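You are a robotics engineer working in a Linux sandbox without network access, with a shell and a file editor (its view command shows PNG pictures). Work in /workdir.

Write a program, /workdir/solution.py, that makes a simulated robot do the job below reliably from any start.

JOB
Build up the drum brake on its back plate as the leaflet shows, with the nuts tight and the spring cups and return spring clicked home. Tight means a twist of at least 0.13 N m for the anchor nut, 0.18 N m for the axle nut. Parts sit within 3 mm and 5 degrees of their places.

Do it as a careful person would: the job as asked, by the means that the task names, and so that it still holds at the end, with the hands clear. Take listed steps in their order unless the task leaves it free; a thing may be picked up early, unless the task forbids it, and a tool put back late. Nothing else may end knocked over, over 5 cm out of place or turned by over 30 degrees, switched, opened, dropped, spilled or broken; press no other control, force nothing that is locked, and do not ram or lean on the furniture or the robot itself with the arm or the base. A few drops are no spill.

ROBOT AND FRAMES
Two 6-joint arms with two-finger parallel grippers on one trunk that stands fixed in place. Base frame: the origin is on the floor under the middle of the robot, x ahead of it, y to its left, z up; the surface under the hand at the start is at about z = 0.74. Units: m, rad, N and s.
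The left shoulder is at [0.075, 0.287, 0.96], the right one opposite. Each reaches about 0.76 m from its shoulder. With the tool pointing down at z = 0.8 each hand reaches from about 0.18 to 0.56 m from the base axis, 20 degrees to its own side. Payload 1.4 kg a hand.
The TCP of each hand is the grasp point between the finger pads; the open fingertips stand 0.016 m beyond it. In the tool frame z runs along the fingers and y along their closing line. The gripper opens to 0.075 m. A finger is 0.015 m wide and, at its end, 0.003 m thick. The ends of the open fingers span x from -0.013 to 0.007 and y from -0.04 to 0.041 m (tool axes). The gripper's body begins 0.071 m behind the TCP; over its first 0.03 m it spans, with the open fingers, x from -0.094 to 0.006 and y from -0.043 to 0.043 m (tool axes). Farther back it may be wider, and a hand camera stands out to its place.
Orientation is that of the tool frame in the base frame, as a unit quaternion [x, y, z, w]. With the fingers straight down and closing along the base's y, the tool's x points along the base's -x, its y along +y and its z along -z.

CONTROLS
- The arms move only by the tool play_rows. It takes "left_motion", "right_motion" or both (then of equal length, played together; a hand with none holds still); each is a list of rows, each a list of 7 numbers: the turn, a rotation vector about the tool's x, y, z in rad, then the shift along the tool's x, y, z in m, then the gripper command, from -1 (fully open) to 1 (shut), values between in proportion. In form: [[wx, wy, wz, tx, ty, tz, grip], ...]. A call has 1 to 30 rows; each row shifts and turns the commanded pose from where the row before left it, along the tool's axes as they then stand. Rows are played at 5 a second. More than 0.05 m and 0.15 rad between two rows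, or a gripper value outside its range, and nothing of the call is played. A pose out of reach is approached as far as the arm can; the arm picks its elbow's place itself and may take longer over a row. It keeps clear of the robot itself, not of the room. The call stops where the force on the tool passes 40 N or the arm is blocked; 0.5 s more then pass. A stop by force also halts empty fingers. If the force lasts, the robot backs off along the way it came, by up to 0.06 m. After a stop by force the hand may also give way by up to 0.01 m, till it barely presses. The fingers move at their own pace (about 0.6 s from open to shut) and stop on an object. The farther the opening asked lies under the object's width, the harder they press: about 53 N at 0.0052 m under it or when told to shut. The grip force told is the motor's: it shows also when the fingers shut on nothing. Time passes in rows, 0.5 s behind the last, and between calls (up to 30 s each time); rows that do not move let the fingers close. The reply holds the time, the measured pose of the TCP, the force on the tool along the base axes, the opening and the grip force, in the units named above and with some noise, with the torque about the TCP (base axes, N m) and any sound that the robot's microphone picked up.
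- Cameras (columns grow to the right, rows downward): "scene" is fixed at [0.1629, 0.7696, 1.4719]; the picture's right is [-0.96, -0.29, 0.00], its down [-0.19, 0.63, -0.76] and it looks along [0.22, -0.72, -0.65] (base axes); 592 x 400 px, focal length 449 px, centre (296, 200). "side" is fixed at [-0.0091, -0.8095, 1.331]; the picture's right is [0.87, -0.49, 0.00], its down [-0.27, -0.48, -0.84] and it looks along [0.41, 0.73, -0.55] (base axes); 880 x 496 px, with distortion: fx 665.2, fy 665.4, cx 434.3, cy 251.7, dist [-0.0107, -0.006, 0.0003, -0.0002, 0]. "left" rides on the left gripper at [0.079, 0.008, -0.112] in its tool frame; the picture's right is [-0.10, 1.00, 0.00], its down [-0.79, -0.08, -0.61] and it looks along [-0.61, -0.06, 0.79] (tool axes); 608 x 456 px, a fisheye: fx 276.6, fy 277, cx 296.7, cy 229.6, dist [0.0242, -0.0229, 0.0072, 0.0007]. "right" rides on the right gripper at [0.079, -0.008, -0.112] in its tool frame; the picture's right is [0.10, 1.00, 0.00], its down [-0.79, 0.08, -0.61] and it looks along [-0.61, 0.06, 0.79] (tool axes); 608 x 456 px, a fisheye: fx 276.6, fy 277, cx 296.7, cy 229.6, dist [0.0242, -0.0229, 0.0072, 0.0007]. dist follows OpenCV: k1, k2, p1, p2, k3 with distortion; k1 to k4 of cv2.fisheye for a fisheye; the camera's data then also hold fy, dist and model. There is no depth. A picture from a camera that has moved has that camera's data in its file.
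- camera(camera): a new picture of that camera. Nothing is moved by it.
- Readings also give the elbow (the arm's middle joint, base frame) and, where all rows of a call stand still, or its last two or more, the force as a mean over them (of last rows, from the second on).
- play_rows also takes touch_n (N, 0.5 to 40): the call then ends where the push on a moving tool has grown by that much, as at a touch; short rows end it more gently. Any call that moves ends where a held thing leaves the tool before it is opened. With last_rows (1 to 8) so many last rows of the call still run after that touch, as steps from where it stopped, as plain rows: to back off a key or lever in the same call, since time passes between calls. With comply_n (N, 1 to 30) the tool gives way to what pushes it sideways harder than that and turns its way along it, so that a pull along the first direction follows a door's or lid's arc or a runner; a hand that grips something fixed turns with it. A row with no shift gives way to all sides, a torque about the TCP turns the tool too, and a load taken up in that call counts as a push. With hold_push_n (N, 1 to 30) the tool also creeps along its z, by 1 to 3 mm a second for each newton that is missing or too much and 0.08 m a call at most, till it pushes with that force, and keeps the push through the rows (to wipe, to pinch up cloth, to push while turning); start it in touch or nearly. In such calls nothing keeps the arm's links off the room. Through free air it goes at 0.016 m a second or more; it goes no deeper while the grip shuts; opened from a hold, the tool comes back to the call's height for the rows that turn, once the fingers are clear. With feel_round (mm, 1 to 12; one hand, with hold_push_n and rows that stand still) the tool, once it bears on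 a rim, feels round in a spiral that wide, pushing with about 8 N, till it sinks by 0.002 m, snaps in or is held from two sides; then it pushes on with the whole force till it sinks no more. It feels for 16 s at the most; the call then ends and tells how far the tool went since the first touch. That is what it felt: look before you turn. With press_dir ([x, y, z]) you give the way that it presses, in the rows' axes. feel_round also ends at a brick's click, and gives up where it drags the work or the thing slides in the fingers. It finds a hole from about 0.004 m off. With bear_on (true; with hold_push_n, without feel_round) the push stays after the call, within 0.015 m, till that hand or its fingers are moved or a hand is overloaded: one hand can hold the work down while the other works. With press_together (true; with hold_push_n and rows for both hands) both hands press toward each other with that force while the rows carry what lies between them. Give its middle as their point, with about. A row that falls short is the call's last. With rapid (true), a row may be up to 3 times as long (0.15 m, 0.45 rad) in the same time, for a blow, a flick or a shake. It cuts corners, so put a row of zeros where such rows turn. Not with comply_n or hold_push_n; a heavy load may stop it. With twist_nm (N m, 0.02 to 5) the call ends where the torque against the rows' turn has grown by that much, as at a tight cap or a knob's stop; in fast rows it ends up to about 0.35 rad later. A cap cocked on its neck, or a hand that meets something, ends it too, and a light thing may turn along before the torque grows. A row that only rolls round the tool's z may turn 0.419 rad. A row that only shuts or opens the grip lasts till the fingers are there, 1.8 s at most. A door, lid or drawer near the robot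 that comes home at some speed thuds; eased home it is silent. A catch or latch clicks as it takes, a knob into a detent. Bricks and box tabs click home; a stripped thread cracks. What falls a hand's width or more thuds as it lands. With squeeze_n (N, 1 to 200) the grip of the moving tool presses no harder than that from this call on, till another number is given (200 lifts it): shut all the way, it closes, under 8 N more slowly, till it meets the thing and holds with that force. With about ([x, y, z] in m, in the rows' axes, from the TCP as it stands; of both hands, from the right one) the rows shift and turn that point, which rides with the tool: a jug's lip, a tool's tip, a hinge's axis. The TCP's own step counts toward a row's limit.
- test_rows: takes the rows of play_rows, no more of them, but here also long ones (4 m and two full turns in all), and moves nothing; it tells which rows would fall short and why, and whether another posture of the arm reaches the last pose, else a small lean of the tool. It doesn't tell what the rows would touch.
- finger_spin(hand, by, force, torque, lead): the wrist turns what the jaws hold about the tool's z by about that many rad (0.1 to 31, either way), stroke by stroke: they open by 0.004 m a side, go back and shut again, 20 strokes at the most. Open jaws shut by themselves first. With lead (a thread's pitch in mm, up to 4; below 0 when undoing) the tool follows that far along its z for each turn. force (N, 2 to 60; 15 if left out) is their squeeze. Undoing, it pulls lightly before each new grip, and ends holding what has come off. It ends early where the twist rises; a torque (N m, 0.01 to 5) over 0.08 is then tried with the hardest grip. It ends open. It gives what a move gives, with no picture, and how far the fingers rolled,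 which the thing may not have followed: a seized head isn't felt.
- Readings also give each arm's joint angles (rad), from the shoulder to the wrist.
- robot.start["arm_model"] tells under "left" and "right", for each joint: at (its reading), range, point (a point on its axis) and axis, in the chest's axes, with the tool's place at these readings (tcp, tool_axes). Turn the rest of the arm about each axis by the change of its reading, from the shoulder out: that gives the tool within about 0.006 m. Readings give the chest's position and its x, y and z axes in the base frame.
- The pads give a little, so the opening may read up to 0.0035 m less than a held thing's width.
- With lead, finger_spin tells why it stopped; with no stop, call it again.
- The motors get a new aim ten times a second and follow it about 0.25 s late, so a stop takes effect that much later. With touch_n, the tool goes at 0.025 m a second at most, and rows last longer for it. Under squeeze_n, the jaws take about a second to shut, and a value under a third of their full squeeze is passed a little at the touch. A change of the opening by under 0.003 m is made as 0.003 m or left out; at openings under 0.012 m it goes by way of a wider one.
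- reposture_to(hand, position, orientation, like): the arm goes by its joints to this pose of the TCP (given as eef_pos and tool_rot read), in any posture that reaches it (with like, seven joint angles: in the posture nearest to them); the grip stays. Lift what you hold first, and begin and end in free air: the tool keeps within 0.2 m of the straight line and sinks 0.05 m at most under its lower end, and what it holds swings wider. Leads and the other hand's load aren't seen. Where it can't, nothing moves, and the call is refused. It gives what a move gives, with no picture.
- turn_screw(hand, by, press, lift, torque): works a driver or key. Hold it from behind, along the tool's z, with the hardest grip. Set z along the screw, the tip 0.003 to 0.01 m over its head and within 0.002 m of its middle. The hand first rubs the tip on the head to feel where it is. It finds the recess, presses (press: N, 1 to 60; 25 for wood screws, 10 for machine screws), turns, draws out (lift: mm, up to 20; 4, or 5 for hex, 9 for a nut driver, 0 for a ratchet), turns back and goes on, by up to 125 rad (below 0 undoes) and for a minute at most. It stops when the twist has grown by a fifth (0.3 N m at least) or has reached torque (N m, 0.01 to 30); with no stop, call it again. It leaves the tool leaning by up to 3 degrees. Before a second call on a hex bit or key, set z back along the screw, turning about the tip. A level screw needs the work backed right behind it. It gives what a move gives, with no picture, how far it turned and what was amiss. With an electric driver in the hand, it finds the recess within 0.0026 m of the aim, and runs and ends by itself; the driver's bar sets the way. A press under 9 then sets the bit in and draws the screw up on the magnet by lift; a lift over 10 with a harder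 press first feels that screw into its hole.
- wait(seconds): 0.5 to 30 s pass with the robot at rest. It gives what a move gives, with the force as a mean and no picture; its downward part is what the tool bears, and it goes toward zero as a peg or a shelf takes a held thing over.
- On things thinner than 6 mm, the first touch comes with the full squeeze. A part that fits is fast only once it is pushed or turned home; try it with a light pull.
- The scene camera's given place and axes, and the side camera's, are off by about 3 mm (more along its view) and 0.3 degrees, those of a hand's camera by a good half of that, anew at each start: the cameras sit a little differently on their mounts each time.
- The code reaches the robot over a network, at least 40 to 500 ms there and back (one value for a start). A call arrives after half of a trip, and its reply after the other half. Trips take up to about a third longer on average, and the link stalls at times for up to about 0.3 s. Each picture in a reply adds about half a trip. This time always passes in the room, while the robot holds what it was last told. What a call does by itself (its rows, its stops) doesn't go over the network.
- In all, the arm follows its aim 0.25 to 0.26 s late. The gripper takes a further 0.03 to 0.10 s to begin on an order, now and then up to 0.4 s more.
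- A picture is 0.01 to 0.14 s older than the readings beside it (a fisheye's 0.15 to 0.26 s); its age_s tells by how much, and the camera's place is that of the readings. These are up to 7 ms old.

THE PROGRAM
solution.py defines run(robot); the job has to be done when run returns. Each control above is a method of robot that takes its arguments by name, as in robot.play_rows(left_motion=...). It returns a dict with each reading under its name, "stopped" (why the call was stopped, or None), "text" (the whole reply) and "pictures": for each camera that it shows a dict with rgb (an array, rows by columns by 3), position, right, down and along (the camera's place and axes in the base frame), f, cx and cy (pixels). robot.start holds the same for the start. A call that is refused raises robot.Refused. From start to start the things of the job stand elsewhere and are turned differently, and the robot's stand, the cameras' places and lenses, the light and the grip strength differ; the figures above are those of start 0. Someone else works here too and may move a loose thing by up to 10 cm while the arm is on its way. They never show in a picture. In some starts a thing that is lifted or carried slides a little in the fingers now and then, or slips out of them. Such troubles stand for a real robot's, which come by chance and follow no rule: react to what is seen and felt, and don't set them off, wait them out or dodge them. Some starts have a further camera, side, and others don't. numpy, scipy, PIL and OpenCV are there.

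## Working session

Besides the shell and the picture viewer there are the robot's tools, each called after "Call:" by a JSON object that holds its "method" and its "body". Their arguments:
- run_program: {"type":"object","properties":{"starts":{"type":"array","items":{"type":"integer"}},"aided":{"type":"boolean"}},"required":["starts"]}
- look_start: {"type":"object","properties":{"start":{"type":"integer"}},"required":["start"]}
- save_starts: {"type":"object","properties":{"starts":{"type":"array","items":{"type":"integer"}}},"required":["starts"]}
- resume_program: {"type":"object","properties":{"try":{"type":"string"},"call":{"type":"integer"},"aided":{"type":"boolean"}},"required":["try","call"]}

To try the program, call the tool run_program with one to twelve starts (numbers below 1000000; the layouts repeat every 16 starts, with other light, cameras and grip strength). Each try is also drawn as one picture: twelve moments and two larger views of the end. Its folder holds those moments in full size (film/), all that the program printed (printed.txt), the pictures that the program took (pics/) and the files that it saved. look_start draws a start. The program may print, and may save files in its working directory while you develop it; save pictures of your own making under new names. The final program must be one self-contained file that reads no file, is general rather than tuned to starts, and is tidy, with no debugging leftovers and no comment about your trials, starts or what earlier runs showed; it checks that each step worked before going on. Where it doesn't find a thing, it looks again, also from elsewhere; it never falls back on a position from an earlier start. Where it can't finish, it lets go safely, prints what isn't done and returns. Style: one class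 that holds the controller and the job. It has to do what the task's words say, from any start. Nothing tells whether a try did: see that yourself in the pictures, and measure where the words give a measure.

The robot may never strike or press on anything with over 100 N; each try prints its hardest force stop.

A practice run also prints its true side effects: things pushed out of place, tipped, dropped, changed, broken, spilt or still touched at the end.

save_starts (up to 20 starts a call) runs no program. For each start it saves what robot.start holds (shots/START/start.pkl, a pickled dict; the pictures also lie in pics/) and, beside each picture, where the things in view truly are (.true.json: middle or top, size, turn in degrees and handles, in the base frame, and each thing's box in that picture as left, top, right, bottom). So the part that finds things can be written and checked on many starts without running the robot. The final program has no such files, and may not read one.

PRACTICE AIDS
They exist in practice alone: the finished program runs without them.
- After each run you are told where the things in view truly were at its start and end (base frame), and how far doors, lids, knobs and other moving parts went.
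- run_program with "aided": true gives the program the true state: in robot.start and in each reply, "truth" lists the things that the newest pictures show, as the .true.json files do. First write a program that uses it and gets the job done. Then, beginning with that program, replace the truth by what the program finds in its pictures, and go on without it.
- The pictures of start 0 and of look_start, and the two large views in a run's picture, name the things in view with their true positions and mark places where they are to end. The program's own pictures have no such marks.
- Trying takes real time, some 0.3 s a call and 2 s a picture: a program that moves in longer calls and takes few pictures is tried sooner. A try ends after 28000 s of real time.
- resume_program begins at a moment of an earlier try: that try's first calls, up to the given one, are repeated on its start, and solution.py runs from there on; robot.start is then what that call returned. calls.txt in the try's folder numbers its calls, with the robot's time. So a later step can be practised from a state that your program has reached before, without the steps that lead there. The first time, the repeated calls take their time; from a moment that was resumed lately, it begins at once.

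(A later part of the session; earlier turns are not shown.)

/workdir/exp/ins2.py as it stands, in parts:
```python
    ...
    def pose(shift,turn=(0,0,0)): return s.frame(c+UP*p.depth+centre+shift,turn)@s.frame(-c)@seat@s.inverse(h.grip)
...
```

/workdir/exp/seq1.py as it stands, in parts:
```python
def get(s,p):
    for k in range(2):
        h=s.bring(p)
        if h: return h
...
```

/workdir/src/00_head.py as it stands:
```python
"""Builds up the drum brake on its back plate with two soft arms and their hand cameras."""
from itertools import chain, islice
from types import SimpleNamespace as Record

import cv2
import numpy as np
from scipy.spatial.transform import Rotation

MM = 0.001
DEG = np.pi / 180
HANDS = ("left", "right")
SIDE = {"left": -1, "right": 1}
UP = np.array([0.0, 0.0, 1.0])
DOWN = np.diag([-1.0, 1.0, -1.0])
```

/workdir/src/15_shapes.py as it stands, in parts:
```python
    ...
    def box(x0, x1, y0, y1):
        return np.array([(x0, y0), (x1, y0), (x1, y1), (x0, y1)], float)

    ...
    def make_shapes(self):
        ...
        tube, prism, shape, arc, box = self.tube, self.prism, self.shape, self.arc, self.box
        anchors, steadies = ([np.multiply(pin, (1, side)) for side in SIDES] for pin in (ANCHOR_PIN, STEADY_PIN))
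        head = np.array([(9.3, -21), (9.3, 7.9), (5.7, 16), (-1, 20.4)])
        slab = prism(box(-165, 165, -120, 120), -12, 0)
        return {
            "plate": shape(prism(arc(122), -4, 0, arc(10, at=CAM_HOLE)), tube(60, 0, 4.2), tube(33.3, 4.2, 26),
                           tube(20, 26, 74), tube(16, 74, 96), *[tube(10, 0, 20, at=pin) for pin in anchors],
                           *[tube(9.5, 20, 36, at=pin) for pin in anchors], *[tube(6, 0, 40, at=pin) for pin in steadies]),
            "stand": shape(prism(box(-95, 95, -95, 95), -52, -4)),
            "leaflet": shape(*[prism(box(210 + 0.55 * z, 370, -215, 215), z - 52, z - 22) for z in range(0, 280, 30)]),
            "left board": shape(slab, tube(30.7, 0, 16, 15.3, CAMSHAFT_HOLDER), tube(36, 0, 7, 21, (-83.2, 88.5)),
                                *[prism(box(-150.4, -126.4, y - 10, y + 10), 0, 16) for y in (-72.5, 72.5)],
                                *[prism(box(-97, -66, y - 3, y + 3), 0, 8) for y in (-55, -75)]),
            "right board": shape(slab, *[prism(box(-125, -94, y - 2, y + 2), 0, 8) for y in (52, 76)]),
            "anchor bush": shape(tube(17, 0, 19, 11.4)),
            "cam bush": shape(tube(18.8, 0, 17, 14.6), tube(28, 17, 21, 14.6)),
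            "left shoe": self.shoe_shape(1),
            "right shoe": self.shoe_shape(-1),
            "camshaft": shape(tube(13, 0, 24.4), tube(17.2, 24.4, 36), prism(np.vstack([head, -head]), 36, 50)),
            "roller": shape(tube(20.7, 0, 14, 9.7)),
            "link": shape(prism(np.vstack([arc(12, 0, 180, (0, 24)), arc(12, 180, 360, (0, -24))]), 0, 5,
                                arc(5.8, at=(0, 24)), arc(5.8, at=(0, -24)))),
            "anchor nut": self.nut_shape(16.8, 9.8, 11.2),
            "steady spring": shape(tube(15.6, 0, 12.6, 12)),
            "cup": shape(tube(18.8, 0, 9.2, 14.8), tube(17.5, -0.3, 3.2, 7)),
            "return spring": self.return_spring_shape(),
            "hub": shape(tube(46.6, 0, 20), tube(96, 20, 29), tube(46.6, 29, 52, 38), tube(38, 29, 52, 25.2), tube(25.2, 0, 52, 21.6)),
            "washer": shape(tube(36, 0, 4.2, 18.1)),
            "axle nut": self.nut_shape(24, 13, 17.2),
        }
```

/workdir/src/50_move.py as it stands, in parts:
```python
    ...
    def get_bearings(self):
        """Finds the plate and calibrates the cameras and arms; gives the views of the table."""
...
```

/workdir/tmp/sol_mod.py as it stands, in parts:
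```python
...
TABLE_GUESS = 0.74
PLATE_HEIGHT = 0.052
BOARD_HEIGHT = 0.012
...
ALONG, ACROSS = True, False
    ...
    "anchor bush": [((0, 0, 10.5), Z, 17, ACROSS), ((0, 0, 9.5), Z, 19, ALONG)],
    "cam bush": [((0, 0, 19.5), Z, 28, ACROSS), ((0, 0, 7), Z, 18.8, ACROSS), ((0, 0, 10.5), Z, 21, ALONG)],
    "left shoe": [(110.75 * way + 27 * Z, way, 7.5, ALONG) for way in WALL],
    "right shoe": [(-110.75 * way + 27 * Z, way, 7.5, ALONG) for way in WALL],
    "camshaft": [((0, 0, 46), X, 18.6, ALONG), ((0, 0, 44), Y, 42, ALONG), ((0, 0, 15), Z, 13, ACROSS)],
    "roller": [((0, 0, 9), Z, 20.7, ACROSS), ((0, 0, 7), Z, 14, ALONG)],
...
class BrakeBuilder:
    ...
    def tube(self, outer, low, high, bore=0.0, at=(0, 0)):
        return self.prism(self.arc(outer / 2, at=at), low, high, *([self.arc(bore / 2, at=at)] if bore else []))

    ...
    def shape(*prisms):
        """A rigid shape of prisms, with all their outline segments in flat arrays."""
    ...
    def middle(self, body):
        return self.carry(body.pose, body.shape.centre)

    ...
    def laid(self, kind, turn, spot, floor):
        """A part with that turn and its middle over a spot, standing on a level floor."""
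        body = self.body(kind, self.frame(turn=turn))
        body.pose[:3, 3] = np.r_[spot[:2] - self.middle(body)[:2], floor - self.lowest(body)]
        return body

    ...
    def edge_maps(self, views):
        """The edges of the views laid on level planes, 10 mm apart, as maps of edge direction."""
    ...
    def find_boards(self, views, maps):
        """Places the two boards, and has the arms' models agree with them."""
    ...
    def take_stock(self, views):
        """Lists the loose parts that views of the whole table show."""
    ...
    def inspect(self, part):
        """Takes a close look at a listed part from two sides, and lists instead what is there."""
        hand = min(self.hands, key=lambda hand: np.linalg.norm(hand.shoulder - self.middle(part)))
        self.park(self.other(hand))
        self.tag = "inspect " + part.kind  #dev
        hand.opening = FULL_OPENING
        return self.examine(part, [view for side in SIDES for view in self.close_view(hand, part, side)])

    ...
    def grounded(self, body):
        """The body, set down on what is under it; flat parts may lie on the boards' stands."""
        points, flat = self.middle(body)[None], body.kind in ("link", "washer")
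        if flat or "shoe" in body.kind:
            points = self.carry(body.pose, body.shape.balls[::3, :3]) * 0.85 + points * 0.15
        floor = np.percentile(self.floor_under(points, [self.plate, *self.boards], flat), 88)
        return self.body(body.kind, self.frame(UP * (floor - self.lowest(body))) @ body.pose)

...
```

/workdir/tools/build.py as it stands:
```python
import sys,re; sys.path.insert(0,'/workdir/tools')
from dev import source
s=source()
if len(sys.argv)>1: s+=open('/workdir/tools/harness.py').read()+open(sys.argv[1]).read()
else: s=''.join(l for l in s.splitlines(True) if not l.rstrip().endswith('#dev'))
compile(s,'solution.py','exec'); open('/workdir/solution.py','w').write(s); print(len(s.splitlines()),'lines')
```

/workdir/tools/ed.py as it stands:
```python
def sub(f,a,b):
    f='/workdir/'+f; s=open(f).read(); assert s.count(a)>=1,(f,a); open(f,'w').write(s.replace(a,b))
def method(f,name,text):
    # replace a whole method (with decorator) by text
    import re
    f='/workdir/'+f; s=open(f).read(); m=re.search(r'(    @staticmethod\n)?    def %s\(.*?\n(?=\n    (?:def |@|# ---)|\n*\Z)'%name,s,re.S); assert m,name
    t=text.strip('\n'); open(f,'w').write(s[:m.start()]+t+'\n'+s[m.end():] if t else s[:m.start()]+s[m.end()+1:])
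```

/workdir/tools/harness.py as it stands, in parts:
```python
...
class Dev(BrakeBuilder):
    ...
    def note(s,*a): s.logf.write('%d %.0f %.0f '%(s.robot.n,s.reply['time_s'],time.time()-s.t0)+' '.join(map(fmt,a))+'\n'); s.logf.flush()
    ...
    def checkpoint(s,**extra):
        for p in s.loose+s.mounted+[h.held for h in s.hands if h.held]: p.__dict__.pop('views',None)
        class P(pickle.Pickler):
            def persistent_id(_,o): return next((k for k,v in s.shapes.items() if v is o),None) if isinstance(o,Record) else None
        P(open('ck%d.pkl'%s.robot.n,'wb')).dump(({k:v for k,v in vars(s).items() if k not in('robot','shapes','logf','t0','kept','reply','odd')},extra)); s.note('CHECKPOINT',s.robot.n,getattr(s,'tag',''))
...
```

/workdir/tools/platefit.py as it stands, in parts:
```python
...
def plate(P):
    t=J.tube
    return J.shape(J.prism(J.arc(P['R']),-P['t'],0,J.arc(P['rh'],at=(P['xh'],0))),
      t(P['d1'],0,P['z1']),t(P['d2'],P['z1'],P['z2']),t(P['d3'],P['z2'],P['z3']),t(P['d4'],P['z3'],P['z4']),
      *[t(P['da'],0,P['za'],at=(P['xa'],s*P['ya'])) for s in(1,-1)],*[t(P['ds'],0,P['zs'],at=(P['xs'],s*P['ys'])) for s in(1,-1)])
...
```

```bash
cd /workdir && cat > tmp/e1.py <<'EOF'
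import sys; sys.path.insert(0,'tools')
from ed import *
sub('src/00_head.py','PLATE_HEIGHT = 0.052','PLATE_HEIGHT = 0.05')
sub('src/15_shapes.py','box(-95, 95, -95, 95), -52, -4','box(-95, 95, -95, 95), -50, -4')
sub('src/15_shapes.py','z - 52, z - 22','z - 50, z - 20')
sub('src/15_shapes.py','shape(tube(18.8, 0, 17, 14.6), tube(28, 17, 21, 14.6))','shape(tube(18.4, 0, 12.7, 14.7), tube(28, 12.7, 21, 14.7))')
sub('src/15_shapes.py','tube(15.6, 0, 12.6, 12)','tube(15.6, 0, 13.6, 12)')
sub('src/00_head.py','[((0, 0, 19.5), Z, 28, ACROSS), ((0, 0, 7), Z, 18.8, ACROSS)','[((0, 0, 18), Z, 28, ACROSS), ((0, 0, 5), Z, 18.4, ACROSS)')
sub('src/00_head.py','((0, 0, 44), Y, 42, ALONG)','((0, 0, 44), (0.09, 0.996, 0), 40.8, ALONG)')
EOF
python tmp/e1.py
cat > exp/survey2.py <<'EOF'
NAME={'anchor bush':'anchor bush','left trailer brakeshoe':'left shoe','right trailer brakeshoe':'right shoe','cam roller':'roller','blue steady spring':'steady spring','flanged cam bush':'cam bush','brake camshaft':'camshaft','anchor link':'link','alloy hub':'hub','black axle washer':'washer','spring cup':'cup','anchor nut':'anchor nut'}
def experiment(s):
    import resource
    s.tag='survey'; V=s.get_bearings(); s.find_boards(V,s.edge_maps(V)); s.take_stock(V); V=None; s.checkpoint()
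    s.note('rss',resource.getrusage(resource.RUSAGE_SELF).ru_maxrss/1000)
    T={}
    for k in s.kept:
        t=k['truth']
        for x in (t['things'] if isinstance(t,dict) else t or []): T[x['name'],tuple(np.round(x['centre'],2))]=x
    todo=list(s.loose)
    for t in T.values():
        if min(np.linalg.norm((s.middle(p)-t['centre'])[:2]) for p in s.loose)>(.04 if 'shoe' in t['name'] else .02):
            s.note('MISSED',t['name'],np.array(t['centre']),t.get('tilt'))
            if 'shoe' not in t['name']:
                b=s.grounded(s.laid(NAME[t['name']],np.eye(3),np.array(t['centre']),0)); s.loose.append(b); todo.append(b)
    todo.sort(key=lambda p:(s.middle(p)[1]>s.plate.pose[1,3],s.middle(p)[0]))
    s.examine=lambda part,views:[]
    for p in todo: s.inspect(p)
    s.note('rss',resource.getrusage(resource.RUSAGE_SELF).ru_maxrss/1000)
EOF
python tools/build.py exp/survey2.py; (while true; do free -m | sed -n 2p; sleep 20; done > tmp/mem.txt 2>&1 &)
```

```text
2041 lines
Traceback (most recent call last):
  File "/workdir/tmp/e1.py", line 3, in <module>
    sub('src/00_head.py','PLATE_HEIGHT = 0.052','PLATE_HEIGHT = 0.05')
    ~~~^^^^^^^^^^^^^^^^^^^^^^^^^^^^^^^^^^^^^^^^^^^^^^^^^^^^^^^^^^^^^^^
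  File "/workdir/tools/ed.py", line 2, in sub
    f='/workdir/'+f; s=open(f).read(); assert s.count(a)>=1,(f,a); open(f,'w').write(s.replace(a,b))
                                              ^^^^^^^^^^^^^
AssertionError: ('/workdir/src/00_head.py', 'PLATE_HEIGHT = 0.052')
```

Call:
{"method": "run_program", "body": {"starts": [32,33,34,35,36,37,39,40,41,44,45,46], "aided": true}}

```text
start 32: the program ran to its end; ended at 361 s after 145 calls; force stops 0; side effects: none; picture: runs/017_start32/film.png
truly, at the start (base frame, m): anchor bush middle [0.504, 0.201, 0.762], turned -19.0 degrees; left trailer brakeshoe middle [0.464, 0.313, 0.769], turned -90.0 degrees; cam roller middle [0.361, 0.126, 0.751], turned 5.0 degrees; blue steady spring middle [0.43, 0.175, 0.759], turned -90.0 degrees; anchor bush middle [0.513, -0.274, 0.762], turned 93.0 degrees; right trailer brakeshoe middle [0.464, -0.363, 0.769], turned -90.0 degrees; cam roller middle [0.548, -0.254, 0.759], turned 8.0 degrees; blue steady spring middle [0.43, -0.225, 0.759], turned -90.0 degrees; flanged cam bush middle [0.441, 0.405, 0.75], turned -48.0 degrees; brake camshaft middle [0.465, 0.27, 0.777], turned -90.0 degrees; anchor link middle [0.322, 0.193, 0.762], turned -90.0 degrees; alloy hub middle [0.274, -0.383, 0.778], turned -166.0 degrees; black axle washer middle [0.295, -0.24, 0.762], turned -90.0 degrees; spring cup middle [0.295, 0.355, 0.756], turned 170.0 degrees; anchor nut middle [0.231, -0.068, 0.745], turned -168.0 degrees; spring cup middle [0.52, -0.162, 0.744], turned 62.0 degrees
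truly, at the end (base frame, m): anchor bush middle [0.504, 0.201, 0.762], turned -19.0 degrees; left trailer brakeshoe middle [0.464, 0.313, 0.769], turned -90.0 degrees; cam roller middle [0.361, 0.126, 0.751], turned 5.0 degrees; blue steady spring middle [0.43, 0.175, 0.759], turned -90.0 degrees; anchor bush middle [0.423, -0.295, 0.762], turned 96.0 degrees; right trailer brakeshoe middle [0.464, -0.363, 0.769], turned -90.0 degrees; cam roller middle [0.548, -0.254, 0.759], turned 8.0 degrees; blue steady spring middle [0.43, -0.225, 0.759], turned -90.0 degrees; flanged cam bush middle [0.441, 0.405, 0.75], turned -48.0 degrees; brake camshaft middle [0.465, 0.27, 0.777], turned -90.0 degrees; anchor link middle [0.322, 0.193, 0.762], turned -90.0 degrees; alloy hub middle [0.274, -0.383, 0.778], turned -166.0 degrees; black axle washer middle [0.295, -0.24, 0.762], turned -90.0 degrees; spring cup middle [0.295, 0.355, 0.756], turned 170.0 degrees; anchor nut middle [0.231, -0.068, 0.745], turned -168.0 degrees; spring cup middle [0.52, -0.162, 0.744], turned 62.0 degrees

start 33: the program ran to its end; ended at 429 s after 161 calls; force stops 0; side effects: drum leaflet is still touched; picture: runs/017_start33/film.png
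truly, at the start (base frame, m): anchor bush middle [0.274, 0.209, 0.75], turned -126.0 degrees; left trailer brakeshoe middle [0.582, 0.321, 0.763], turned -132.0 degrees; cam roller middle [0.513, 0.123, 0.747], turned 142.0 degrees; blue steady spring middle [0.48, 0.175, 0.759], turned -90.0 degrees; anchor bush middle [0.304, -0.116, 0.75], turned 6.0 degrees; right trailer brakeshoe middle [0.515, -0.363, 0.769], turned -90.0 degrees; cam roller middle [0.261, -0.298, 0.747], turned 74.0 degrees; blue steady spring middle [0.48, -0.225, 0.759], turned -90.0 degrees; flanged cam bush middle [0.371, 0.441, 0.75], turned 110.0 degrees; brake camshaft middle [0.435, 0.399, 0.765], turned -55.0 degrees; anchor link middle [0.372, 0.193, 0.762], turned -90.0 degrees; alloy hub middle [0.345, -0.365, 0.778], turned -90.0 degrees; black axle washer middle [0.345, -0.24, 0.762], turned -90.0 degrees; spring cup middle [0.438, 0.139, 0.756], turned -113.0 degrees; anchor nut middle [0.299, 0.087, 0.745], turned 20.0 degrees; spring cup middle [0.333, -0.199, 0.756], turned 175.0 degrees
truly, at the end (base frame, m): anchor bush middle [0.274, 0.209, 0.75], turned -126.0 degrees; left trailer brakeshoe middle [0.582, 0.321, 0.763], turned -132.0 degrees; cam roller middle [0.513, 0.123, 0.747], turned 142.0 degrees; blue steady spring middle [0.48, 0.175, 0.759], turned -90.0 degrees; anchor bush middle [0.304, -0.116, 0.75], turned 6.0 degrees; right trailer brakeshoe middle [0.515, -0.363, 0.769], turned -90.0 degrees; cam roller middle [0.261, -0.298, 0.747], turned 74.0 degrees; blue steady spring middle [0.48, -0.225, 0.759], turned -90.0 degrees; flanged cam bush middle [0.371, 0.441, 0.75], turned 110.0 degrees; brake camshaft middle [0.435, 0.399, 0.765], turned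 -55.0 degrees; anchor link middle [0.372, 0.193, 0.762], turned -90.0 degrees; alloy hub middle [0.345, -0.365, 0.778], turned -90.0 degrees; black axle washer middle [0.345, -0.24, 0.762], turned -90.0 degrees; spring cup middle [0.438, 0.139, 0.756], turned -113.0 degrees; anchor nut middle [0.299, 0.087, 0.745], turned 20.0 degrees; spring cup middle [0.333, -0.199, 0.756], turned 175.0 degrees

start 34: the program ran to its end; ended at 348 s after 136 calls; force stops 0; side effects: none; picture: runs/017_start34/film.png
truly, at the start (base frame, m): anchor bush middle [0.443, 0.123, 0.75], turned 165.0 degrees; left trailer brakeshoe middle [0.514, 0.313, 0.769], turned -90.0 degrees; cam roller middle [0.562, 0.219, 0.759], turned 7.0 degrees; blue steady spring middle [0.48, 0.175, 0.759], turned -90.0 degrees; anchor bush middle [0.558, -0.161, 0.749], turned 2.0 degrees; right trailer brakeshoe middle [0.509, -0.364, 0.769], turned -89.0 degrees; cam roller middle [0.295, -0.127, 0.747], turned 82.0 degrees; blue steady spring middle [0.471, -0.227, 0.759], turned -89.0 degrees; flanged cam bush middle [0.503, 0.403, 0.75], turned -118.0 degrees; brake camshaft middle [0.363, 0.096, 0.749], turned 91.0 degrees; anchor link middle [0.372, 0.193, 0.762], turned -90.0 degrees; alloy hub middle [0.298, -0.358, 0.778], turned -142.0 degrees; black axle washer middle [0.336, -0.245, 0.762], turned -89.0 degrees; spring cup middle [0.297, 0.237, 0.756], turned 133.0 degrees; anchor nut middle [0.424, 0.434, 0.745], turned 58.0 degrees; spring cup middle [0.384, -0.224, 0.756], turned 151.0 degrees
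truly, at the end (base frame, m): anchor bush middle [0.443, 0.123, 0.75], turned 165.0 degrees; left trailer brakeshoe middle [0.514, 0.313, 0.769], turned -90.0 degrees; cam roller middle [0.562, 0.219, 0.759], turned 7.0 degrees; blue steady spring middle [0.48, 0.175, 0.759], turned -90.0 degrees; anchor bush middle [0.558, -0.161, 0.749], turned 2.0 degrees; right trailer brakeshoe middle [0.509, -0.364, 0.769], turned -89.0 degrees; cam roller middle [0.295, -0.127, 0.747], turned 82.0 degrees; blue steady spring middle [0.471, -0.227, 0.759], turned -89.0 degrees; flanged cam bush middle [0.503, 0.403, 0.75], turned -118.0 degrees; brake camshaft middle [0.363, 0.096, 0.749], turned 91.0 degrees; anchor link middle [0.372, 0.193, 0.762], turned -90.0 degrees; alloy hub middle [0.298, -0.358, 0.778], turned -142.0 degrees; black axle washer middle [0.336, -0.245, 0.762], turned -89.0 degrees; spring cup middle [0.297, 0.237, 0.756], turned 133.0 degrees; anchor nut middle [0.424, 0.434, 0.745], turned 58.0 degrees; spring cup middle [0.384, -0.224, 0.756], turned 151.0 degrees

start 35: the program ran to its end; ended at 348 s after 139 calls; force stops 0; side effects: none; picture: runs/017_start35/film.png
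truly, at the start (base frame, m): anchor bush middle [0.266, 0.177, 0.75], turned -144.0 degrees; left trailer brakeshoe middle [0.529, 0.269, 0.77], turned -40.0 degrees; cam roller middle [0.401, 0.21, 0.759], turned -104.0 degrees; blue steady spring middle [0.48, 0.125, 0.759], turned -90.0 degrees; anchor bush middle [0.517, -0.248, 0.762], turned -102.0 degrees; right trailer brakeshoe middle [0.503, -0.415, 0.769], turned -92.0 degrees; cam roller middle [0.586, -0.332, 0.759], turned -105.0 degrees; blue steady spring middle [0.474, -0.275, 0.759], turned -92.0 degrees; flanged cam bush middle [0.28, 0.07, 0.75], turned -28.0 degrees; brake camshaft middle [0.384, 0.354, 0.765], turned 27.0 degrees; anchor link middle [0.372, 0.143, 0.762], turned -90.0 degrees; alloy hub middle [0.334, -0.41, 0.778], turned -92.0 degrees; black axle washer middle [0.339, -0.285, 0.762], turned -92.0 degrees; spring cup middle [0.577, 0.119, 0.756], turned -174.0 degrees; anchor nut middle [0.429, 0.07, 0.748], turned -179.0 degrees; spring cup middle [0.294, -0.144, 0.744], turned 41.0 degrees
truly, at the end (base frame, m): anchor bush middle [0.266, 0.177, 0.75], turned -144.0 degrees; left trailer brakeshoe middle [0.529, 0.269, 0.77], turned -40.0 degrees; cam roller middle [0.401, 0.21, 0.759], turned -104.0 degrees; blue steady spring middle [0.48, 0.125, 0.759], turned -90.0 degrees; anchor bush middle [0.517, -0.248, 0.762], turned -102.0 degrees; right trailer brakeshoe middle [0.503, -0.415, 0.769], turned -92.0 degrees; cam roller middle [0.586, -0.332, 0.759], turned -105.0 degrees; blue steady spring middle [0.474, -0.275, 0.759], turned -92.0 degrees; flanged cam bush middle [0.28, 0.07, 0.75], turned -28.0 degrees; brake camshaft middle [0.384, 0.354, 0.765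], turned 27.0 degrees; anchor link middle [0.372, 0.143, 0.762], turned -90.0 degrees; alloy hub middle [0.334, -0.41, 0.778], turned -92.0 degrees; black axle washer middle [0.339, -0.285, 0.762], turned -92.0 degrees; spring cup middle [0.577, 0.119, 0.756], turned -174.0 degrees; anchor nut middle [0.429, 0.07, 0.748], turned -179.0 degrees; spring cup middle [0.294, -0.144, 0.744], turned 41.0 degrees

start 36: the program ran to its end; ended at 339 s after 140 calls; force stops 0; side effects: none; picture: runs/017_start36/film.png
truly, at the start (base frame, m): anchor bush middle [0.415, 0.129, 0.75], turned -57.0 degrees; left trailer brakeshoe middle [0.664, 0.263, 0.769], turned -90.0 degrees; cam roller middle [0.675, 0.132, 0.759], turned -53.0 degrees; blue steady spring middle [0.63, 0.125, 0.759], turned -90.0 degrees; anchor bush middle [0.45, -0.264, 0.762], turned -2.0 degrees; right trailer brakeshoe middle [0.665, -0.413, 0.769], turned -90.0 degrees; cam roller middle [0.56, -0.274, 0.759], turned 68.0 degrees; blue steady spring middle [0.63, -0.275, 0.759], turned -90.0 degrees; flanged cam bush middle [0.537, 0.369, 0.75], turned -179.0 degrees; brake camshaft middle [0.424, 0.211, 0.765], turned 180.0 degrees; anchor link middle [0.522, 0.143, 0.762], turned -90.0 degrees; alloy hub middle [0.462, -0.431, 0.778], turned -136.0 degrees; black axle washer middle [0.495, -0.29, 0.762], turned -90.0 degrees; spring cup middle [0.726, 0.154, 0.756], turned 157.0 degrees; anchor nut middle [0.415, 0.252, 0.745], turned -91.0 degrees; spring cup middle [0.449, -0.16, 0.744], turned -22.0 degrees
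truly, at the end (base frame, m): anchor bush middle [0.415, 0.129, 0.75], turned -57.0 degrees; left trailer brakeshoe middle [0.664, 0.263, 0.769], turned -90.0 degrees; cam roller middle [0.675, 0.132, 0.759], turned -53.0 degrees; blue steady spring middle [0.63, 0.125, 0.759], turned -90.0 degrees; anchor bush middle [0.45, -0.264, 0.762], turned -2.0 degrees; right trailer brakeshoe middle [0.665, -0.413, 0.769], turned -90.0 degrees; cam roller middle [0.56, -0.274, 0.759], turned 68.0 degrees; blue steady spring middle [0.63, -0.275, 0.759], turned -90.0 degrees; flanged cam bush middle [0.537, 0.369, 0.75], turned -179.0 degrees; brake camshaft middle [0.424, 0.211, 0.765], turned 180.0 degrees; anchor link middle [0.522, 0.143, 0.762], turned -90.0 degrees; alloy hub middle [0.462, -0.431, 0.778], turned -136.0 degrees; black axle washer middle [0.495, -0.29, 0.762], turned -90.0 degrees; spring cup middle [0.726, 0.154, 0.756], turned 157.0 degrees; anchor nut middle [0.415, 0.252, 0.745], turned -91.0 degrees; spring cup middle [0.449, -0.16, 0.744], turned -22.0 degrees

start 37: the program ran to its end; ended at 401 s after 139 calls; force stops 0; side effects: none; picture: runs/017_start37/film.png
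truly, at the start (base frame, m): anchor bush middle [0.587, 0.166, 0.762], turned -86.0 degrees; left trailer brakeshoe middle [0.564, 0.263, 0.769], turned -90.0 degrees; cam roller middle [0.593, 0.128, 0.759], turned -55.0 degrees; blue steady spring middle [0.53, 0.125, 0.759], turned -90.0 degrees; anchor bush middle [0.419, -0.217, 0.749], turned 2.0 degrees; right trailer brakeshoe middle [0.56, -0.412, 0.769], turned -88.0 degrees; cam roller middle [0.69, -0.326, 0.747], turned -80.0 degrees; blue steady spring middle [0.521, -0.275, 0.759], turned -88.0 degrees; flanged cam bush middle [0.501, 0.361, 0.75], turned 171.0 degrees; brake camshaft middle [0.496, 0.069, 0.765], turned 53.0 degrees; anchor link middle [0.422, 0.143, 0.762], turned -90.0 degrees; alloy hub middle [0.391, -0.419, 0.778], turned -88.0 degrees; black axle washer middle [0.387, -0.294, 0.762], turned -88.0 degrees; spring cup middle [0.349, 0.044, 0.744], turned -157.0 degrees; anchor nut middle [0.346, -0.022, 0.745], turned 30.0 degrees; spring cup middle [0.436, -0.273, 0.756], turned -175.0 degrees
truly, at the end (base frame, m): anchor bush middle [0.587, 0.166, 0.762], turned -86.0 degrees; left trailer brakeshoe middle [0.564, 0.263, 0.769], turned -90.0 degrees; cam roller middle [0.593, 0.128, 0.759], turned -55.0 degrees; blue steady spring middle [0.53, 0.125, 0.759], turned -90.0 degrees; anchor bush middle [0.419, -0.217, 0.749], turned 2.0 degrees; right trailer brakeshoe middle [0.56, -0.412, 0.769], turned -88.0 degrees; cam roller middle [0.69, -0.326, 0.747], turned -80.0 degrees; blue steady spring middle [0.521, -0.275, 0.759], turned -88.0 degrees; flanged cam bush middle [0.501, 0.361, 0.75], turned 171.0 degrees; brake camshaft middle [0.496, 0.069, 0.765], turned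 53.0 degrees; anchor link middle [0.422, 0.143, 0.762], turned -90.0 degrees; alloy hub middle [0.391, -0.419, 0.778], turned -88.0 degrees; black axle washer middle [0.387, -0.294, 0.762], turned -88.0 degrees; spring cup middle [0.349, 0.044, 0.744], turned -157.0 degrees; anchor nut middle [0.346, -0.022, 0.745], turned 30.0 degrees; spring cup middle [0.436, -0.273, 0.756], turned -175.0 degrees

start 39: the program ran to its end; ended at 357 s after 142 calls; force stops 0; side effects: none; picture: runs/017_start39/film.png
truly, at the start (base frame, m): anchor bush middle [0.605, 0.342, 0.75], turned -107.0 degrees; left trailer brakeshoe middle [0.586, 0.227, 0.77], turned 91.0 degrees; cam roller middle [0.625, 0.127, 0.759], turned -171.0 degrees; blue steady spring middle [0.53, 0.125, 0.759], turned -90.0 degrees; anchor bush middle [0.617, -0.25, 0.762], turned -178.0 degrees; right trailer brakeshoe middle [0.565, -0.413, 0.769], turned -90.0 degrees; cam roller middle [0.329, -0.27, 0.752], turned 127.0 degrees; blue steady spring middle [0.53, -0.275, 0.759], turned -90.0 degrees; flanged cam bush middle [0.413, 0.248, 0.762], turned -19.0 degrees; brake camshaft middle [0.343, -0.045, 0.765], turned -75.0 degrees; anchor link middle [0.422, 0.143, 0.762], turned -90.0 degrees; alloy hub middle [0.395, -0.415, 0.778], turned -90.0 degrees; black axle washer middle [0.395, -0.29, 0.762], turned -90.0 degrees; spring cup middle [0.324, 0.208, 0.744], turned 158.0 degrees; anchor nut middle [0.497, 0.4, 0.745], turned 180.0 degrees; spring cup middle [0.4, -0.223, 0.744], turned 82.0 degrees
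truly, at the end (base frame, m): anchor bush middle [0.605, 0.342, 0.75], turned -107.0 degrees; left trailer brakeshoe middle [0.586, 0.227, 0.77], turned 91.0 degrees; cam roller middle [0.625, 0.127, 0.759], turned -171.0 degrees; blue steady spring middle [0.53, 0.125, 0.759], turned -90.0 degrees; anchor bush middle [0.617, -0.25, 0.762], turned -178.0 degrees; right trailer brakeshoe middle [0.565, -0.413, 0.769], turned -90.0 degrees; cam roller middle [0.329, -0.27, 0.752], turned 127.0 degrees; blue steady spring middle [0.53, -0.275, 0.759], turned -90.0 degrees; flanged cam bush middle [0.413, 0.248, 0.762], turned -19.0 degrees; brake camshaft middle [0.343, -0.045, 0.765], turned -75.0 degrees; anchor link middle [0.422, 0.143, 0.762], turned -90.0 degrees; alloy hub middle [0.395, -0.415, 0.778], turned -90.0 degrees; black axle washer middle [0.395, -0.29, 0.762], turned -90.0 degrees; spring cup middle [0.324, 0.208, 0.744], turned 158.0 degrees; anchor nut middle [0.497, 0.4, 0.745], turned 180.0 degrees; spring cup middle [0.4, -0.223, 0.744], turned 82.0 degrees

start 40: the program ran to its end; ended at 495 s after 185 calls; force stops 0; side effects: none; picture: runs/017_start40/film.png
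truly, at the start (base frame, m): anchor bush middle [0.594, 0.188, 0.762], turned 91.0 degrees; left trailer brakeshoe middle [0.564, 0.263, 0.769], turned -90.0 degrees; cam roller middle [0.439, 0.341, 0.747], turned -39.0 degrees; blue steady spring middle [0.53, 0.125, 0.759], turned -90.0 degrees; anchor bush middle [0.372, -0.211, 0.749], turned -2.0 degrees; right trailer brakeshoe middle [0.542, -0.412, 0.769], turned -91.0 degrees; cam roller middle [0.521, -0.215, 0.75], turned 178.0 degrees; blue steady spring middle [0.51, -0.274, 0.759], turned -91.0 degrees; flanged cam bush middle [0.404, 0.259, 0.762], turned -80.0 degrees; brake camshaft middle [0.58, 0.12, 0.777], turned 174.0 degrees; anchor link middle [0.422, 0.143, 0.762], turned -90.0 degrees; alloy hub middle [0.373, -0.412, 0.778], turned -91.0 degrees; black axle washer middle [0.375, -0.287, 0.762], turned -91.0 degrees; spring cup middle [0.347, -0.065, 0.744], turned 16.0 degrees; anchor nut middle [0.578, 0.38, 0.745], turned -89.0 degrees; spring cup middle [0.397, -0.335, 0.756], turned 54.0 degrees
truly, at the end (base frame, m): anchor bush middle [0.594, 0.188, 0.762], turned 91.0 degrees; left trailer brakeshoe middle [0.564, 0.263, 0.769], turned -90.0 degrees; cam roller middle [0.439, 0.341, 0.747], turned -39.0 degrees; blue steady spring middle [0.53, 0.125, 0.759], turned -90.0 degrees; anchor bush middle [0.375, -0.138, 0.749], turned -4.0 degrees; right trailer brakeshoe middle [0.542, -0.412, 0.769], turned -91.0 degrees; cam roller middle [0.521, -0.215, 0.75], turned 178.0 degrees; blue steady spring middle [0.51, -0.274, 0.759], turned -91.0 degrees; flanged cam bush middle [0.404, 0.259, 0.762], turned -80.0 degrees; brake camshaft middle [0.58, 0.12, 0.777], turned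 174.0 degrees; anchor link middle [0.422, 0.143, 0.762], turned -90.0 degrees; alloy hub middle [0.373, -0.412, 0.778], turned -91.0 degrees; black axle washer middle [0.375, -0.287, 0.762], turned -91.0 degrees; spring cup middle [0.347, -0.065, 0.744], turned 16.0 degrees; spring cup middle [0.397, -0.335, 0.756], turned 54.0 degrees; anchor nut middle [0.513, -0.369, 0.757], turned -91.0 degrees

start 41: the program ran to its end; ended at 457 s after 158 calls; force stops 0; side effects: none; picture: runs/017_start41/film.png
truly, at the start (base frame, m): anchor bush middle [0.614, 0.164, 0.749], turned 0.0 degrees; left trailer brakeshoe middle [0.564, 0.363, 0.769], turned -90.0 degrees; cam roller middle [0.559, 0.277, 0.759], turned -83.0 degrees; blue steady spring middle [0.53, 0.225, 0.759], turned -90.0 degrees; anchor bush middle [0.518, -0.11, 0.749], turned 0.0 degrees; right trailer brakeshoe middle [0.564, -0.313, 0.769], turned -90.0 degrees; cam roller middle [0.631, -0.114, 0.75], turned 1.0 degrees; blue steady spring middle [0.53, -0.175, 0.759], turned -90.0 degrees; flanged cam bush middle [0.346, 0.168, 0.75], turned 76.0 degrees; brake camshaft middle [0.578, 0.462, 0.765], turned -147.0 degrees; anchor link middle [0.422, 0.243, 0.762], turned -90.0 degrees; alloy hub middle [0.395, -0.315, 0.778], turned -90.0 degrees; black axle washer middle [0.395, -0.19, 0.762], turned -90.0 degrees; spring cup middle [0.363, 0.333, 0.756], turned 177.0 degrees; anchor nut middle [0.51, 0.462, 0.745], turned 92.0 degrees; spring cup middle [0.312, -0.281, 0.744], turned 172.0 degrees
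truly, at the end (base frame, m): anchor bush middle [0.614, 0.164, 0.749], turned 0.0 degrees; left trailer brakeshoe middle [0.564, 0.363, 0.769], turned -90.0 degrees; cam roller middle [0.559, 0.277, 0.759], turned -83.0 degrees; blue steady spring middle [0.53, 0.225, 0.759], turned -90.0 degrees; anchor bush middle [0.518, -0.11, 0.749], turned 0.0 degrees; right trailer brakeshoe middle [0.564, -0.313, 0.769], turned -90.0 degrees; cam roller middle [0.631, -0.114, 0.75], turned 1.0 degrees; blue steady spring middle [0.53, -0.175, 0.759], turned -90.0 degrees; flanged cam bush middle [0.346, 0.168, 0.75], turned 76.0 degrees; brake camshaft middle [0.578, 0.462, 0.765], turned -147.0 degrees; anchor link middle [0.422, 0.243, 0.762], turned -90.0 degrees; alloy hub middle [0.395, -0.315, 0.778], turned -90.0 degrees; black axle washer middle [0.395, -0.19, 0.762], turned -90.0 degrees; spring cup middle [0.363, 0.333, 0.756], turned 177.0 degrees; anchor nut middle [0.51, 0.462, 0.745], turned 92.0 degrees; spring cup middle [0.312, -0.281, 0.744], turned 172.0 degrees

start 44: the program ran to its end; ended at 361 s after 132 calls; force stops 0; side effects: none; picture: runs/017_start44/film.png
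truly, at the start (base frame, m): anchor bush middle [0.612, 0.184, 0.762], turned 90.0 degrees; left trailer brakeshoe middle [0.514, 0.263, 0.769], turned -90.0 degrees; cam roller middle [0.581, 0.074, 0.75], turned 179.0 degrees; blue steady spring middle [0.48, 0.125, 0.759], turned -90.0 degrees; anchor bush middle [0.558, -0.34, 0.762], turned 120.0 degrees; right trailer brakeshoe middle [0.506, -0.418, 0.769], turned -90.0 degrees; cam roller middle [0.572, -0.247, 0.759], turned 12.0 degrees; blue steady spring middle [0.473, -0.279, 0.759], turned -90.0 degrees; flanged cam bush middle [0.348, 0.362, 0.756], turned 6.0 degrees; brake camshaft middle [0.515, 0.22, 0.777], turned -90.0 degrees; anchor link middle [0.372, 0.143, 0.762], turned -90.0 degrees; alloy hub middle [0.34, -0.437, 0.778], turned -78.0 degrees; black axle washer middle [0.338, -0.294, 0.762], turned -90.0 degrees; spring cup middle [0.265, 0.258, 0.744], turned 31.0 degrees; anchor nut middle [0.496, 0.057, 0.745], turned 39.0 degrees; spring cup middle [0.518, -0.336, 0.756], turned 117.0 degrees
truly, at the end (base frame, m): anchor bush middle [0.612, 0.184, 0.762], turned 90.0 degrees; left trailer brakeshoe middle [0.514, 0.263, 0.769], turned -90.0 degrees; cam roller middle [0.581, 0.074, 0.75], turned 179.0 degrees; blue steady spring middle [0.48, 0.125, 0.759], turned -90.0 degrees; anchor bush middle [0.558, -0.34, 0.762], turned 120.0 degrees; right trailer brakeshoe middle [0.506, -0.418, 0.769], turned -90.0 degrees; cam roller middle [0.572, -0.247, 0.759], turned 12.0 degrees; blue steady spring middle [0.473, -0.279, 0.759], turned -90.0 degrees; flanged cam bush middle [0.348, 0.362, 0.756], turned 6.0 degrees; brake camshaft middle [0.515, 0.22, 0.777], turned -90.0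 degrees; anchor link middle [0.372, 0.143, 0.762], turned -90.0 degrees; alloy hub middle [0.34, -0.437, 0.778], turned -78.0 degrees; black axle washer middle [0.338, -0.294, 0.762], turned -90.0 degrees; spring cup middle [0.265, 0.258, 0.744], turned 31.0 degrees; anchor nut middle [0.496, 0.057, 0.745], turned 39.0 degrees; spring cup middle [0.518, -0.336, 0.756], turned 117.0 degrees

start 45: the program ran to its end; ended at 379 s after 158 calls; force stops 0; side effects: none; picture: runs/017_start45/film.png
truly, at the start (base frame, m): anchor bush middle [0.474, 0.373, 0.762], turned 146.0 degrees; left trailer brakeshoe middle [0.614, 0.313, 0.769], turned -90.0 degrees; cam roller middle [0.744, 0.299, 0.747], turned 73.0 degrees; blue steady spring middle [0.58, 0.175, 0.759], turned -90.0 degrees; anchor bush middle [0.369, -0.175, 0.75], turned 96.0 degrees; right trailer brakeshoe middle [0.615, -0.363, 0.769], turned -90.0 degrees; cam roller middle [0.664, -0.255, 0.759], turned 180.0 degrees; blue steady spring middle [0.58, -0.225, 0.759], turned -90.0 degrees; flanged cam bush middle [0.414, 0.085, 0.75], turned -1.0 degrees; brake camshaft middle [0.482, 0.282, 0.777], turned -116.0 degrees; anchor link middle [0.472, 0.193, 0.762], turned -90.0 degrees; alloy hub middle [0.407, -0.385, 0.778], turned -53.0 degrees; black axle washer middle [0.445, -0.24, 0.762], turned -90.0 degrees; spring cup middle [0.619, 0.228, 0.756], turned -105.0 degrees; anchor nut middle [0.407, 0.447, 0.745], turned -132.0 degrees; spring cup middle [0.384, -0.023, 0.744], turned -14.0 degrees
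truly, at the end (base frame, m): anchor bush middle [0.474, 0.373, 0.762], turned 146.0 degrees; left trailer brakeshoe middle [0.614, 0.313, 0.769], turned -90.0 degrees; cam roller middle [0.744, 0.299, 0.747], turned 73.0 degrees; blue steady spring middle [0.58, 0.175, 0.759], turned -90.0 degrees; anchor bush middle [0.369, -0.175, 0.75], turned 96.0 degrees; right trailer brakeshoe middle [0.615, -0.363, 0.769], turned -90.0 degrees; cam roller middle [0.664, -0.255, 0.759], turned 180.0 degrees; blue steady spring middle [0.58, -0.225, 0.759], turned -90.0 degrees; flanged cam bush middle [0.414, 0.085, 0.75], turned -1.0 degrees; brake camshaft middle [0.482, 0.282, 0.777], turned -116.0 degrees; anchor link middle [0.472, 0.193, 0.762], turned -90.0 degrees; alloy hub middle [0.407, -0.385, 0.778], turned -53.0 degrees; black axle washer middle [0.445, -0.24, 0.762], turned -90.0 degrees; spring cup middle [0.619, 0.228, 0.756], turned -105.0 degrees; anchor nut middle [0.407, 0.447, 0.745], turned -132.0 degrees; spring cup middle [0.384, -0.023, 0.744], turned -14.0 degrees

start 46: the program ran to its end; ended at 367 s after 153 calls; force stops 0; side effects: none; picture: runs/017_start46/film.png
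truly, at the start (base frame, m): anchor bush middle [0.489, 0.346, 0.749], turned -180.0 degrees; left trailer brakeshoe middle [0.614, 0.263, 0.769], turned -90.0 degrees; cam roller middle [0.662, 0.17, 0.759], turned 86.0 degrees; blue steady spring middle [0.58, 0.125, 0.759], turned -90.0 degrees; anchor bush middle [0.41, -0.256, 0.762], turned -145.0 degrees; right trailer brakeshoe middle [0.595, -0.426, 0.769], turned -90.0 degrees; cam roller middle [0.484, -0.258, 0.759], turned 108.0 degrees; blue steady spring middle [0.56, -0.288, 0.759], turned -90.0 degrees; flanged cam bush middle [0.611, 0.368, 0.75], turned 161.0 degrees; brake camshaft middle [0.478, 0.387, 0.765], turned 117.0 degrees; anchor link middle [0.472, 0.143, 0.762], turned -90.0 degrees; alloy hub middle [0.425, -0.429, 0.778], turned -90.0 degrees; black axle washer middle [0.425, -0.304, 0.762], turned -90.0 degrees; spring cup middle [0.403, 0.193, 0.756], turned 156.0 degrees; anchor nut middle [0.751, 0.287, 0.745], turned 18.0 degrees; spring cup middle [0.394, -0.151, 0.744], turned -121.0 degrees
truly, at the end (base frame, m): anchor bush middle [0.489, 0.346, 0.749], turned -180.0 degrees; left trailer brakeshoe middle [0.614, 0.263, 0.769], turned -90.0 degrees; cam roller middle [0.662, 0.17, 0.759], turned 86.0 degrees; blue steady spring middle [0.58, 0.125, 0.759], turned -90.0 degrees; anchor bush middle [0.41, -0.256, 0.762], turned -145.0 degrees; right trailer brakeshoe middle [0.595, -0.426, 0.769], turned -90.0 degrees; cam roller middle [0.484, -0.258, 0.759], turned 108.0 degrees; blue steady spring middle [0.56, -0.288, 0.759], turned -90.0 degrees; flanged cam bush middle [0.611, 0.368, 0.75], turned 161.0 degrees; brake camshaft middle [0.478, 0.387, 0.765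], turned 117.0 degrees; anchor link middle [0.472, 0.143, 0.762], turned -90.0 degrees; alloy hub middle [0.425, -0.429, 0.778], turned -90.0 degrees; black axle washer middle [0.425, -0.304, 0.762], turned -90.0 degrees; spring cup middle [0.403, 0.193, 0.756], turned 156.0 degrees; anchor nut middle [0.751, 0.287, 0.745], turned 18.0 degrees; spring cup middle [0.446, -0.208, 0.744], turned -127.0 degrees
```

```bash
cd /workdir; sort -k3 -n tmp/mem.txt | tail -2; pkill -f "free -m"; grep -h -E "rss|MISSED|end " runs/017_start*/log.txt | cut -d' ' -f4- | tr '\n' ';' | cut -c1-2500; echo; grep -l "stopped" runs/017_*/log.txt; grep -E "stopped|route" runs/017_start33/log.txt | tail -12; grep -n "PLATE_HEIGHT =" src/*; head -3 src/05_class.py
```

```text
Mem:            3987        2436        1364          13         415        1551
Mem:            3987        2502        1299          13         414        1484
rss 329;rss 329;end 360 91.5;rss 342;rss 342;end 429 96.7;rss 335;rss 335;end 348 86.7;rss 347;rss 347;end 348 83.9;rss 353;rss 353;end 339 86.3;rss 355;MISSED brake camshaft [0.496 0.069 0.765] 0;rss 355;end 401 82.4;rss 353;MISSED cam roller [0.329 -0.27 0.752] 43;MISSED brake camshaft [0.343 -0.045 0.765] 0;rss 353;end 357 81.3;rss 354;MISSED anchor bush [0.594 0.188 0.762] 0;MISSED blue steady spring [0.53 0.125 0.759] 0;MISSED anchor bush [0.372 -0.211 0.749] 90;MISSED right trailer brakeshoe [0.542 -0.412 0.769] 0;MISSED cam roller [0.521 -0.215 0.75] 90;MISSED blue steady spring [0.51 -0.274 0.759] 0;MISSED brake camshaft [0.58 0.12 0.777] 0;MISSED anchor link [0.422 0.143 0.762] 0;MISSED alloy hub [0.373 -0.412 0.778] 0;MISSED black axle washer [0.375 -0.287 0.762] 0;MISSED spring cup [0.347 -0.065 0.744] 0;MISSED anchor nut [0.578 0.38 0.745] 0;MISSED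 spring cup [0.397 -0.335 0.756] 0;MISSED anchor nut [0.513 -0.369 0.757] 0;rss 354;end 495 107;rss 354;rss 354;end 456 88.8;rss 348;rss 348;end 361 82.1;rss 354;MISSED anchor bush [0.474 0.373 0.762] 0;MISSED cam roller [0.744 0.299 0.747] 0;MISSED blue steady spring [0.58 0.175 0.759] 0;MISSED brake camshaft [0.482 0.282 0.777] 0;MISSED anchor link [0.472 0.193 0.762] 0;MISSED spring cup [0.619 0.228 0.756] 0;MISSED anchor nut [0.407 0.447 0.745] 0;rss 354;end 378 98.9;rss 361;MISSED flanged cam bush [0.611 0.368 0.75] 0;MISSED spring cup [0.403 0.193 0.756] 0;MISSED anchor nut [0.751 0.287 0.745] 0;rss 361;end 367 87.6;

runs/017_start36/log.txt
137 370 718 route left 3 0.84
139 374 723 route left 3 0.84
141 379 729 route left 3 0.84
143 385 734 route left 5 0.84
145 390 739 route left 5 0.84
147 395 744 route left 4.42 0.84
149 400 749 route left 3 0.84
151 405 753 route left 5 0
153 410 758 route left 5 0
155 414 762 route left 5 0
157 418 765 route left 3 0.87
159 423 769 route left 3 0.9
src/05_class.py:26:PLATE_HEIGHT = 0.052
# The arm: joint limits, the dead band that friction gives each joint, and the signs of the dither that beats it.
JOINT_LOW = np.array([-2.583, -1.535, 0.46, -1.535, 0.035, -2.059])
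JOINT_HIGH = np.array([3.019, 2.059, 3.054, 1.535, 3.106, 2.059])
```

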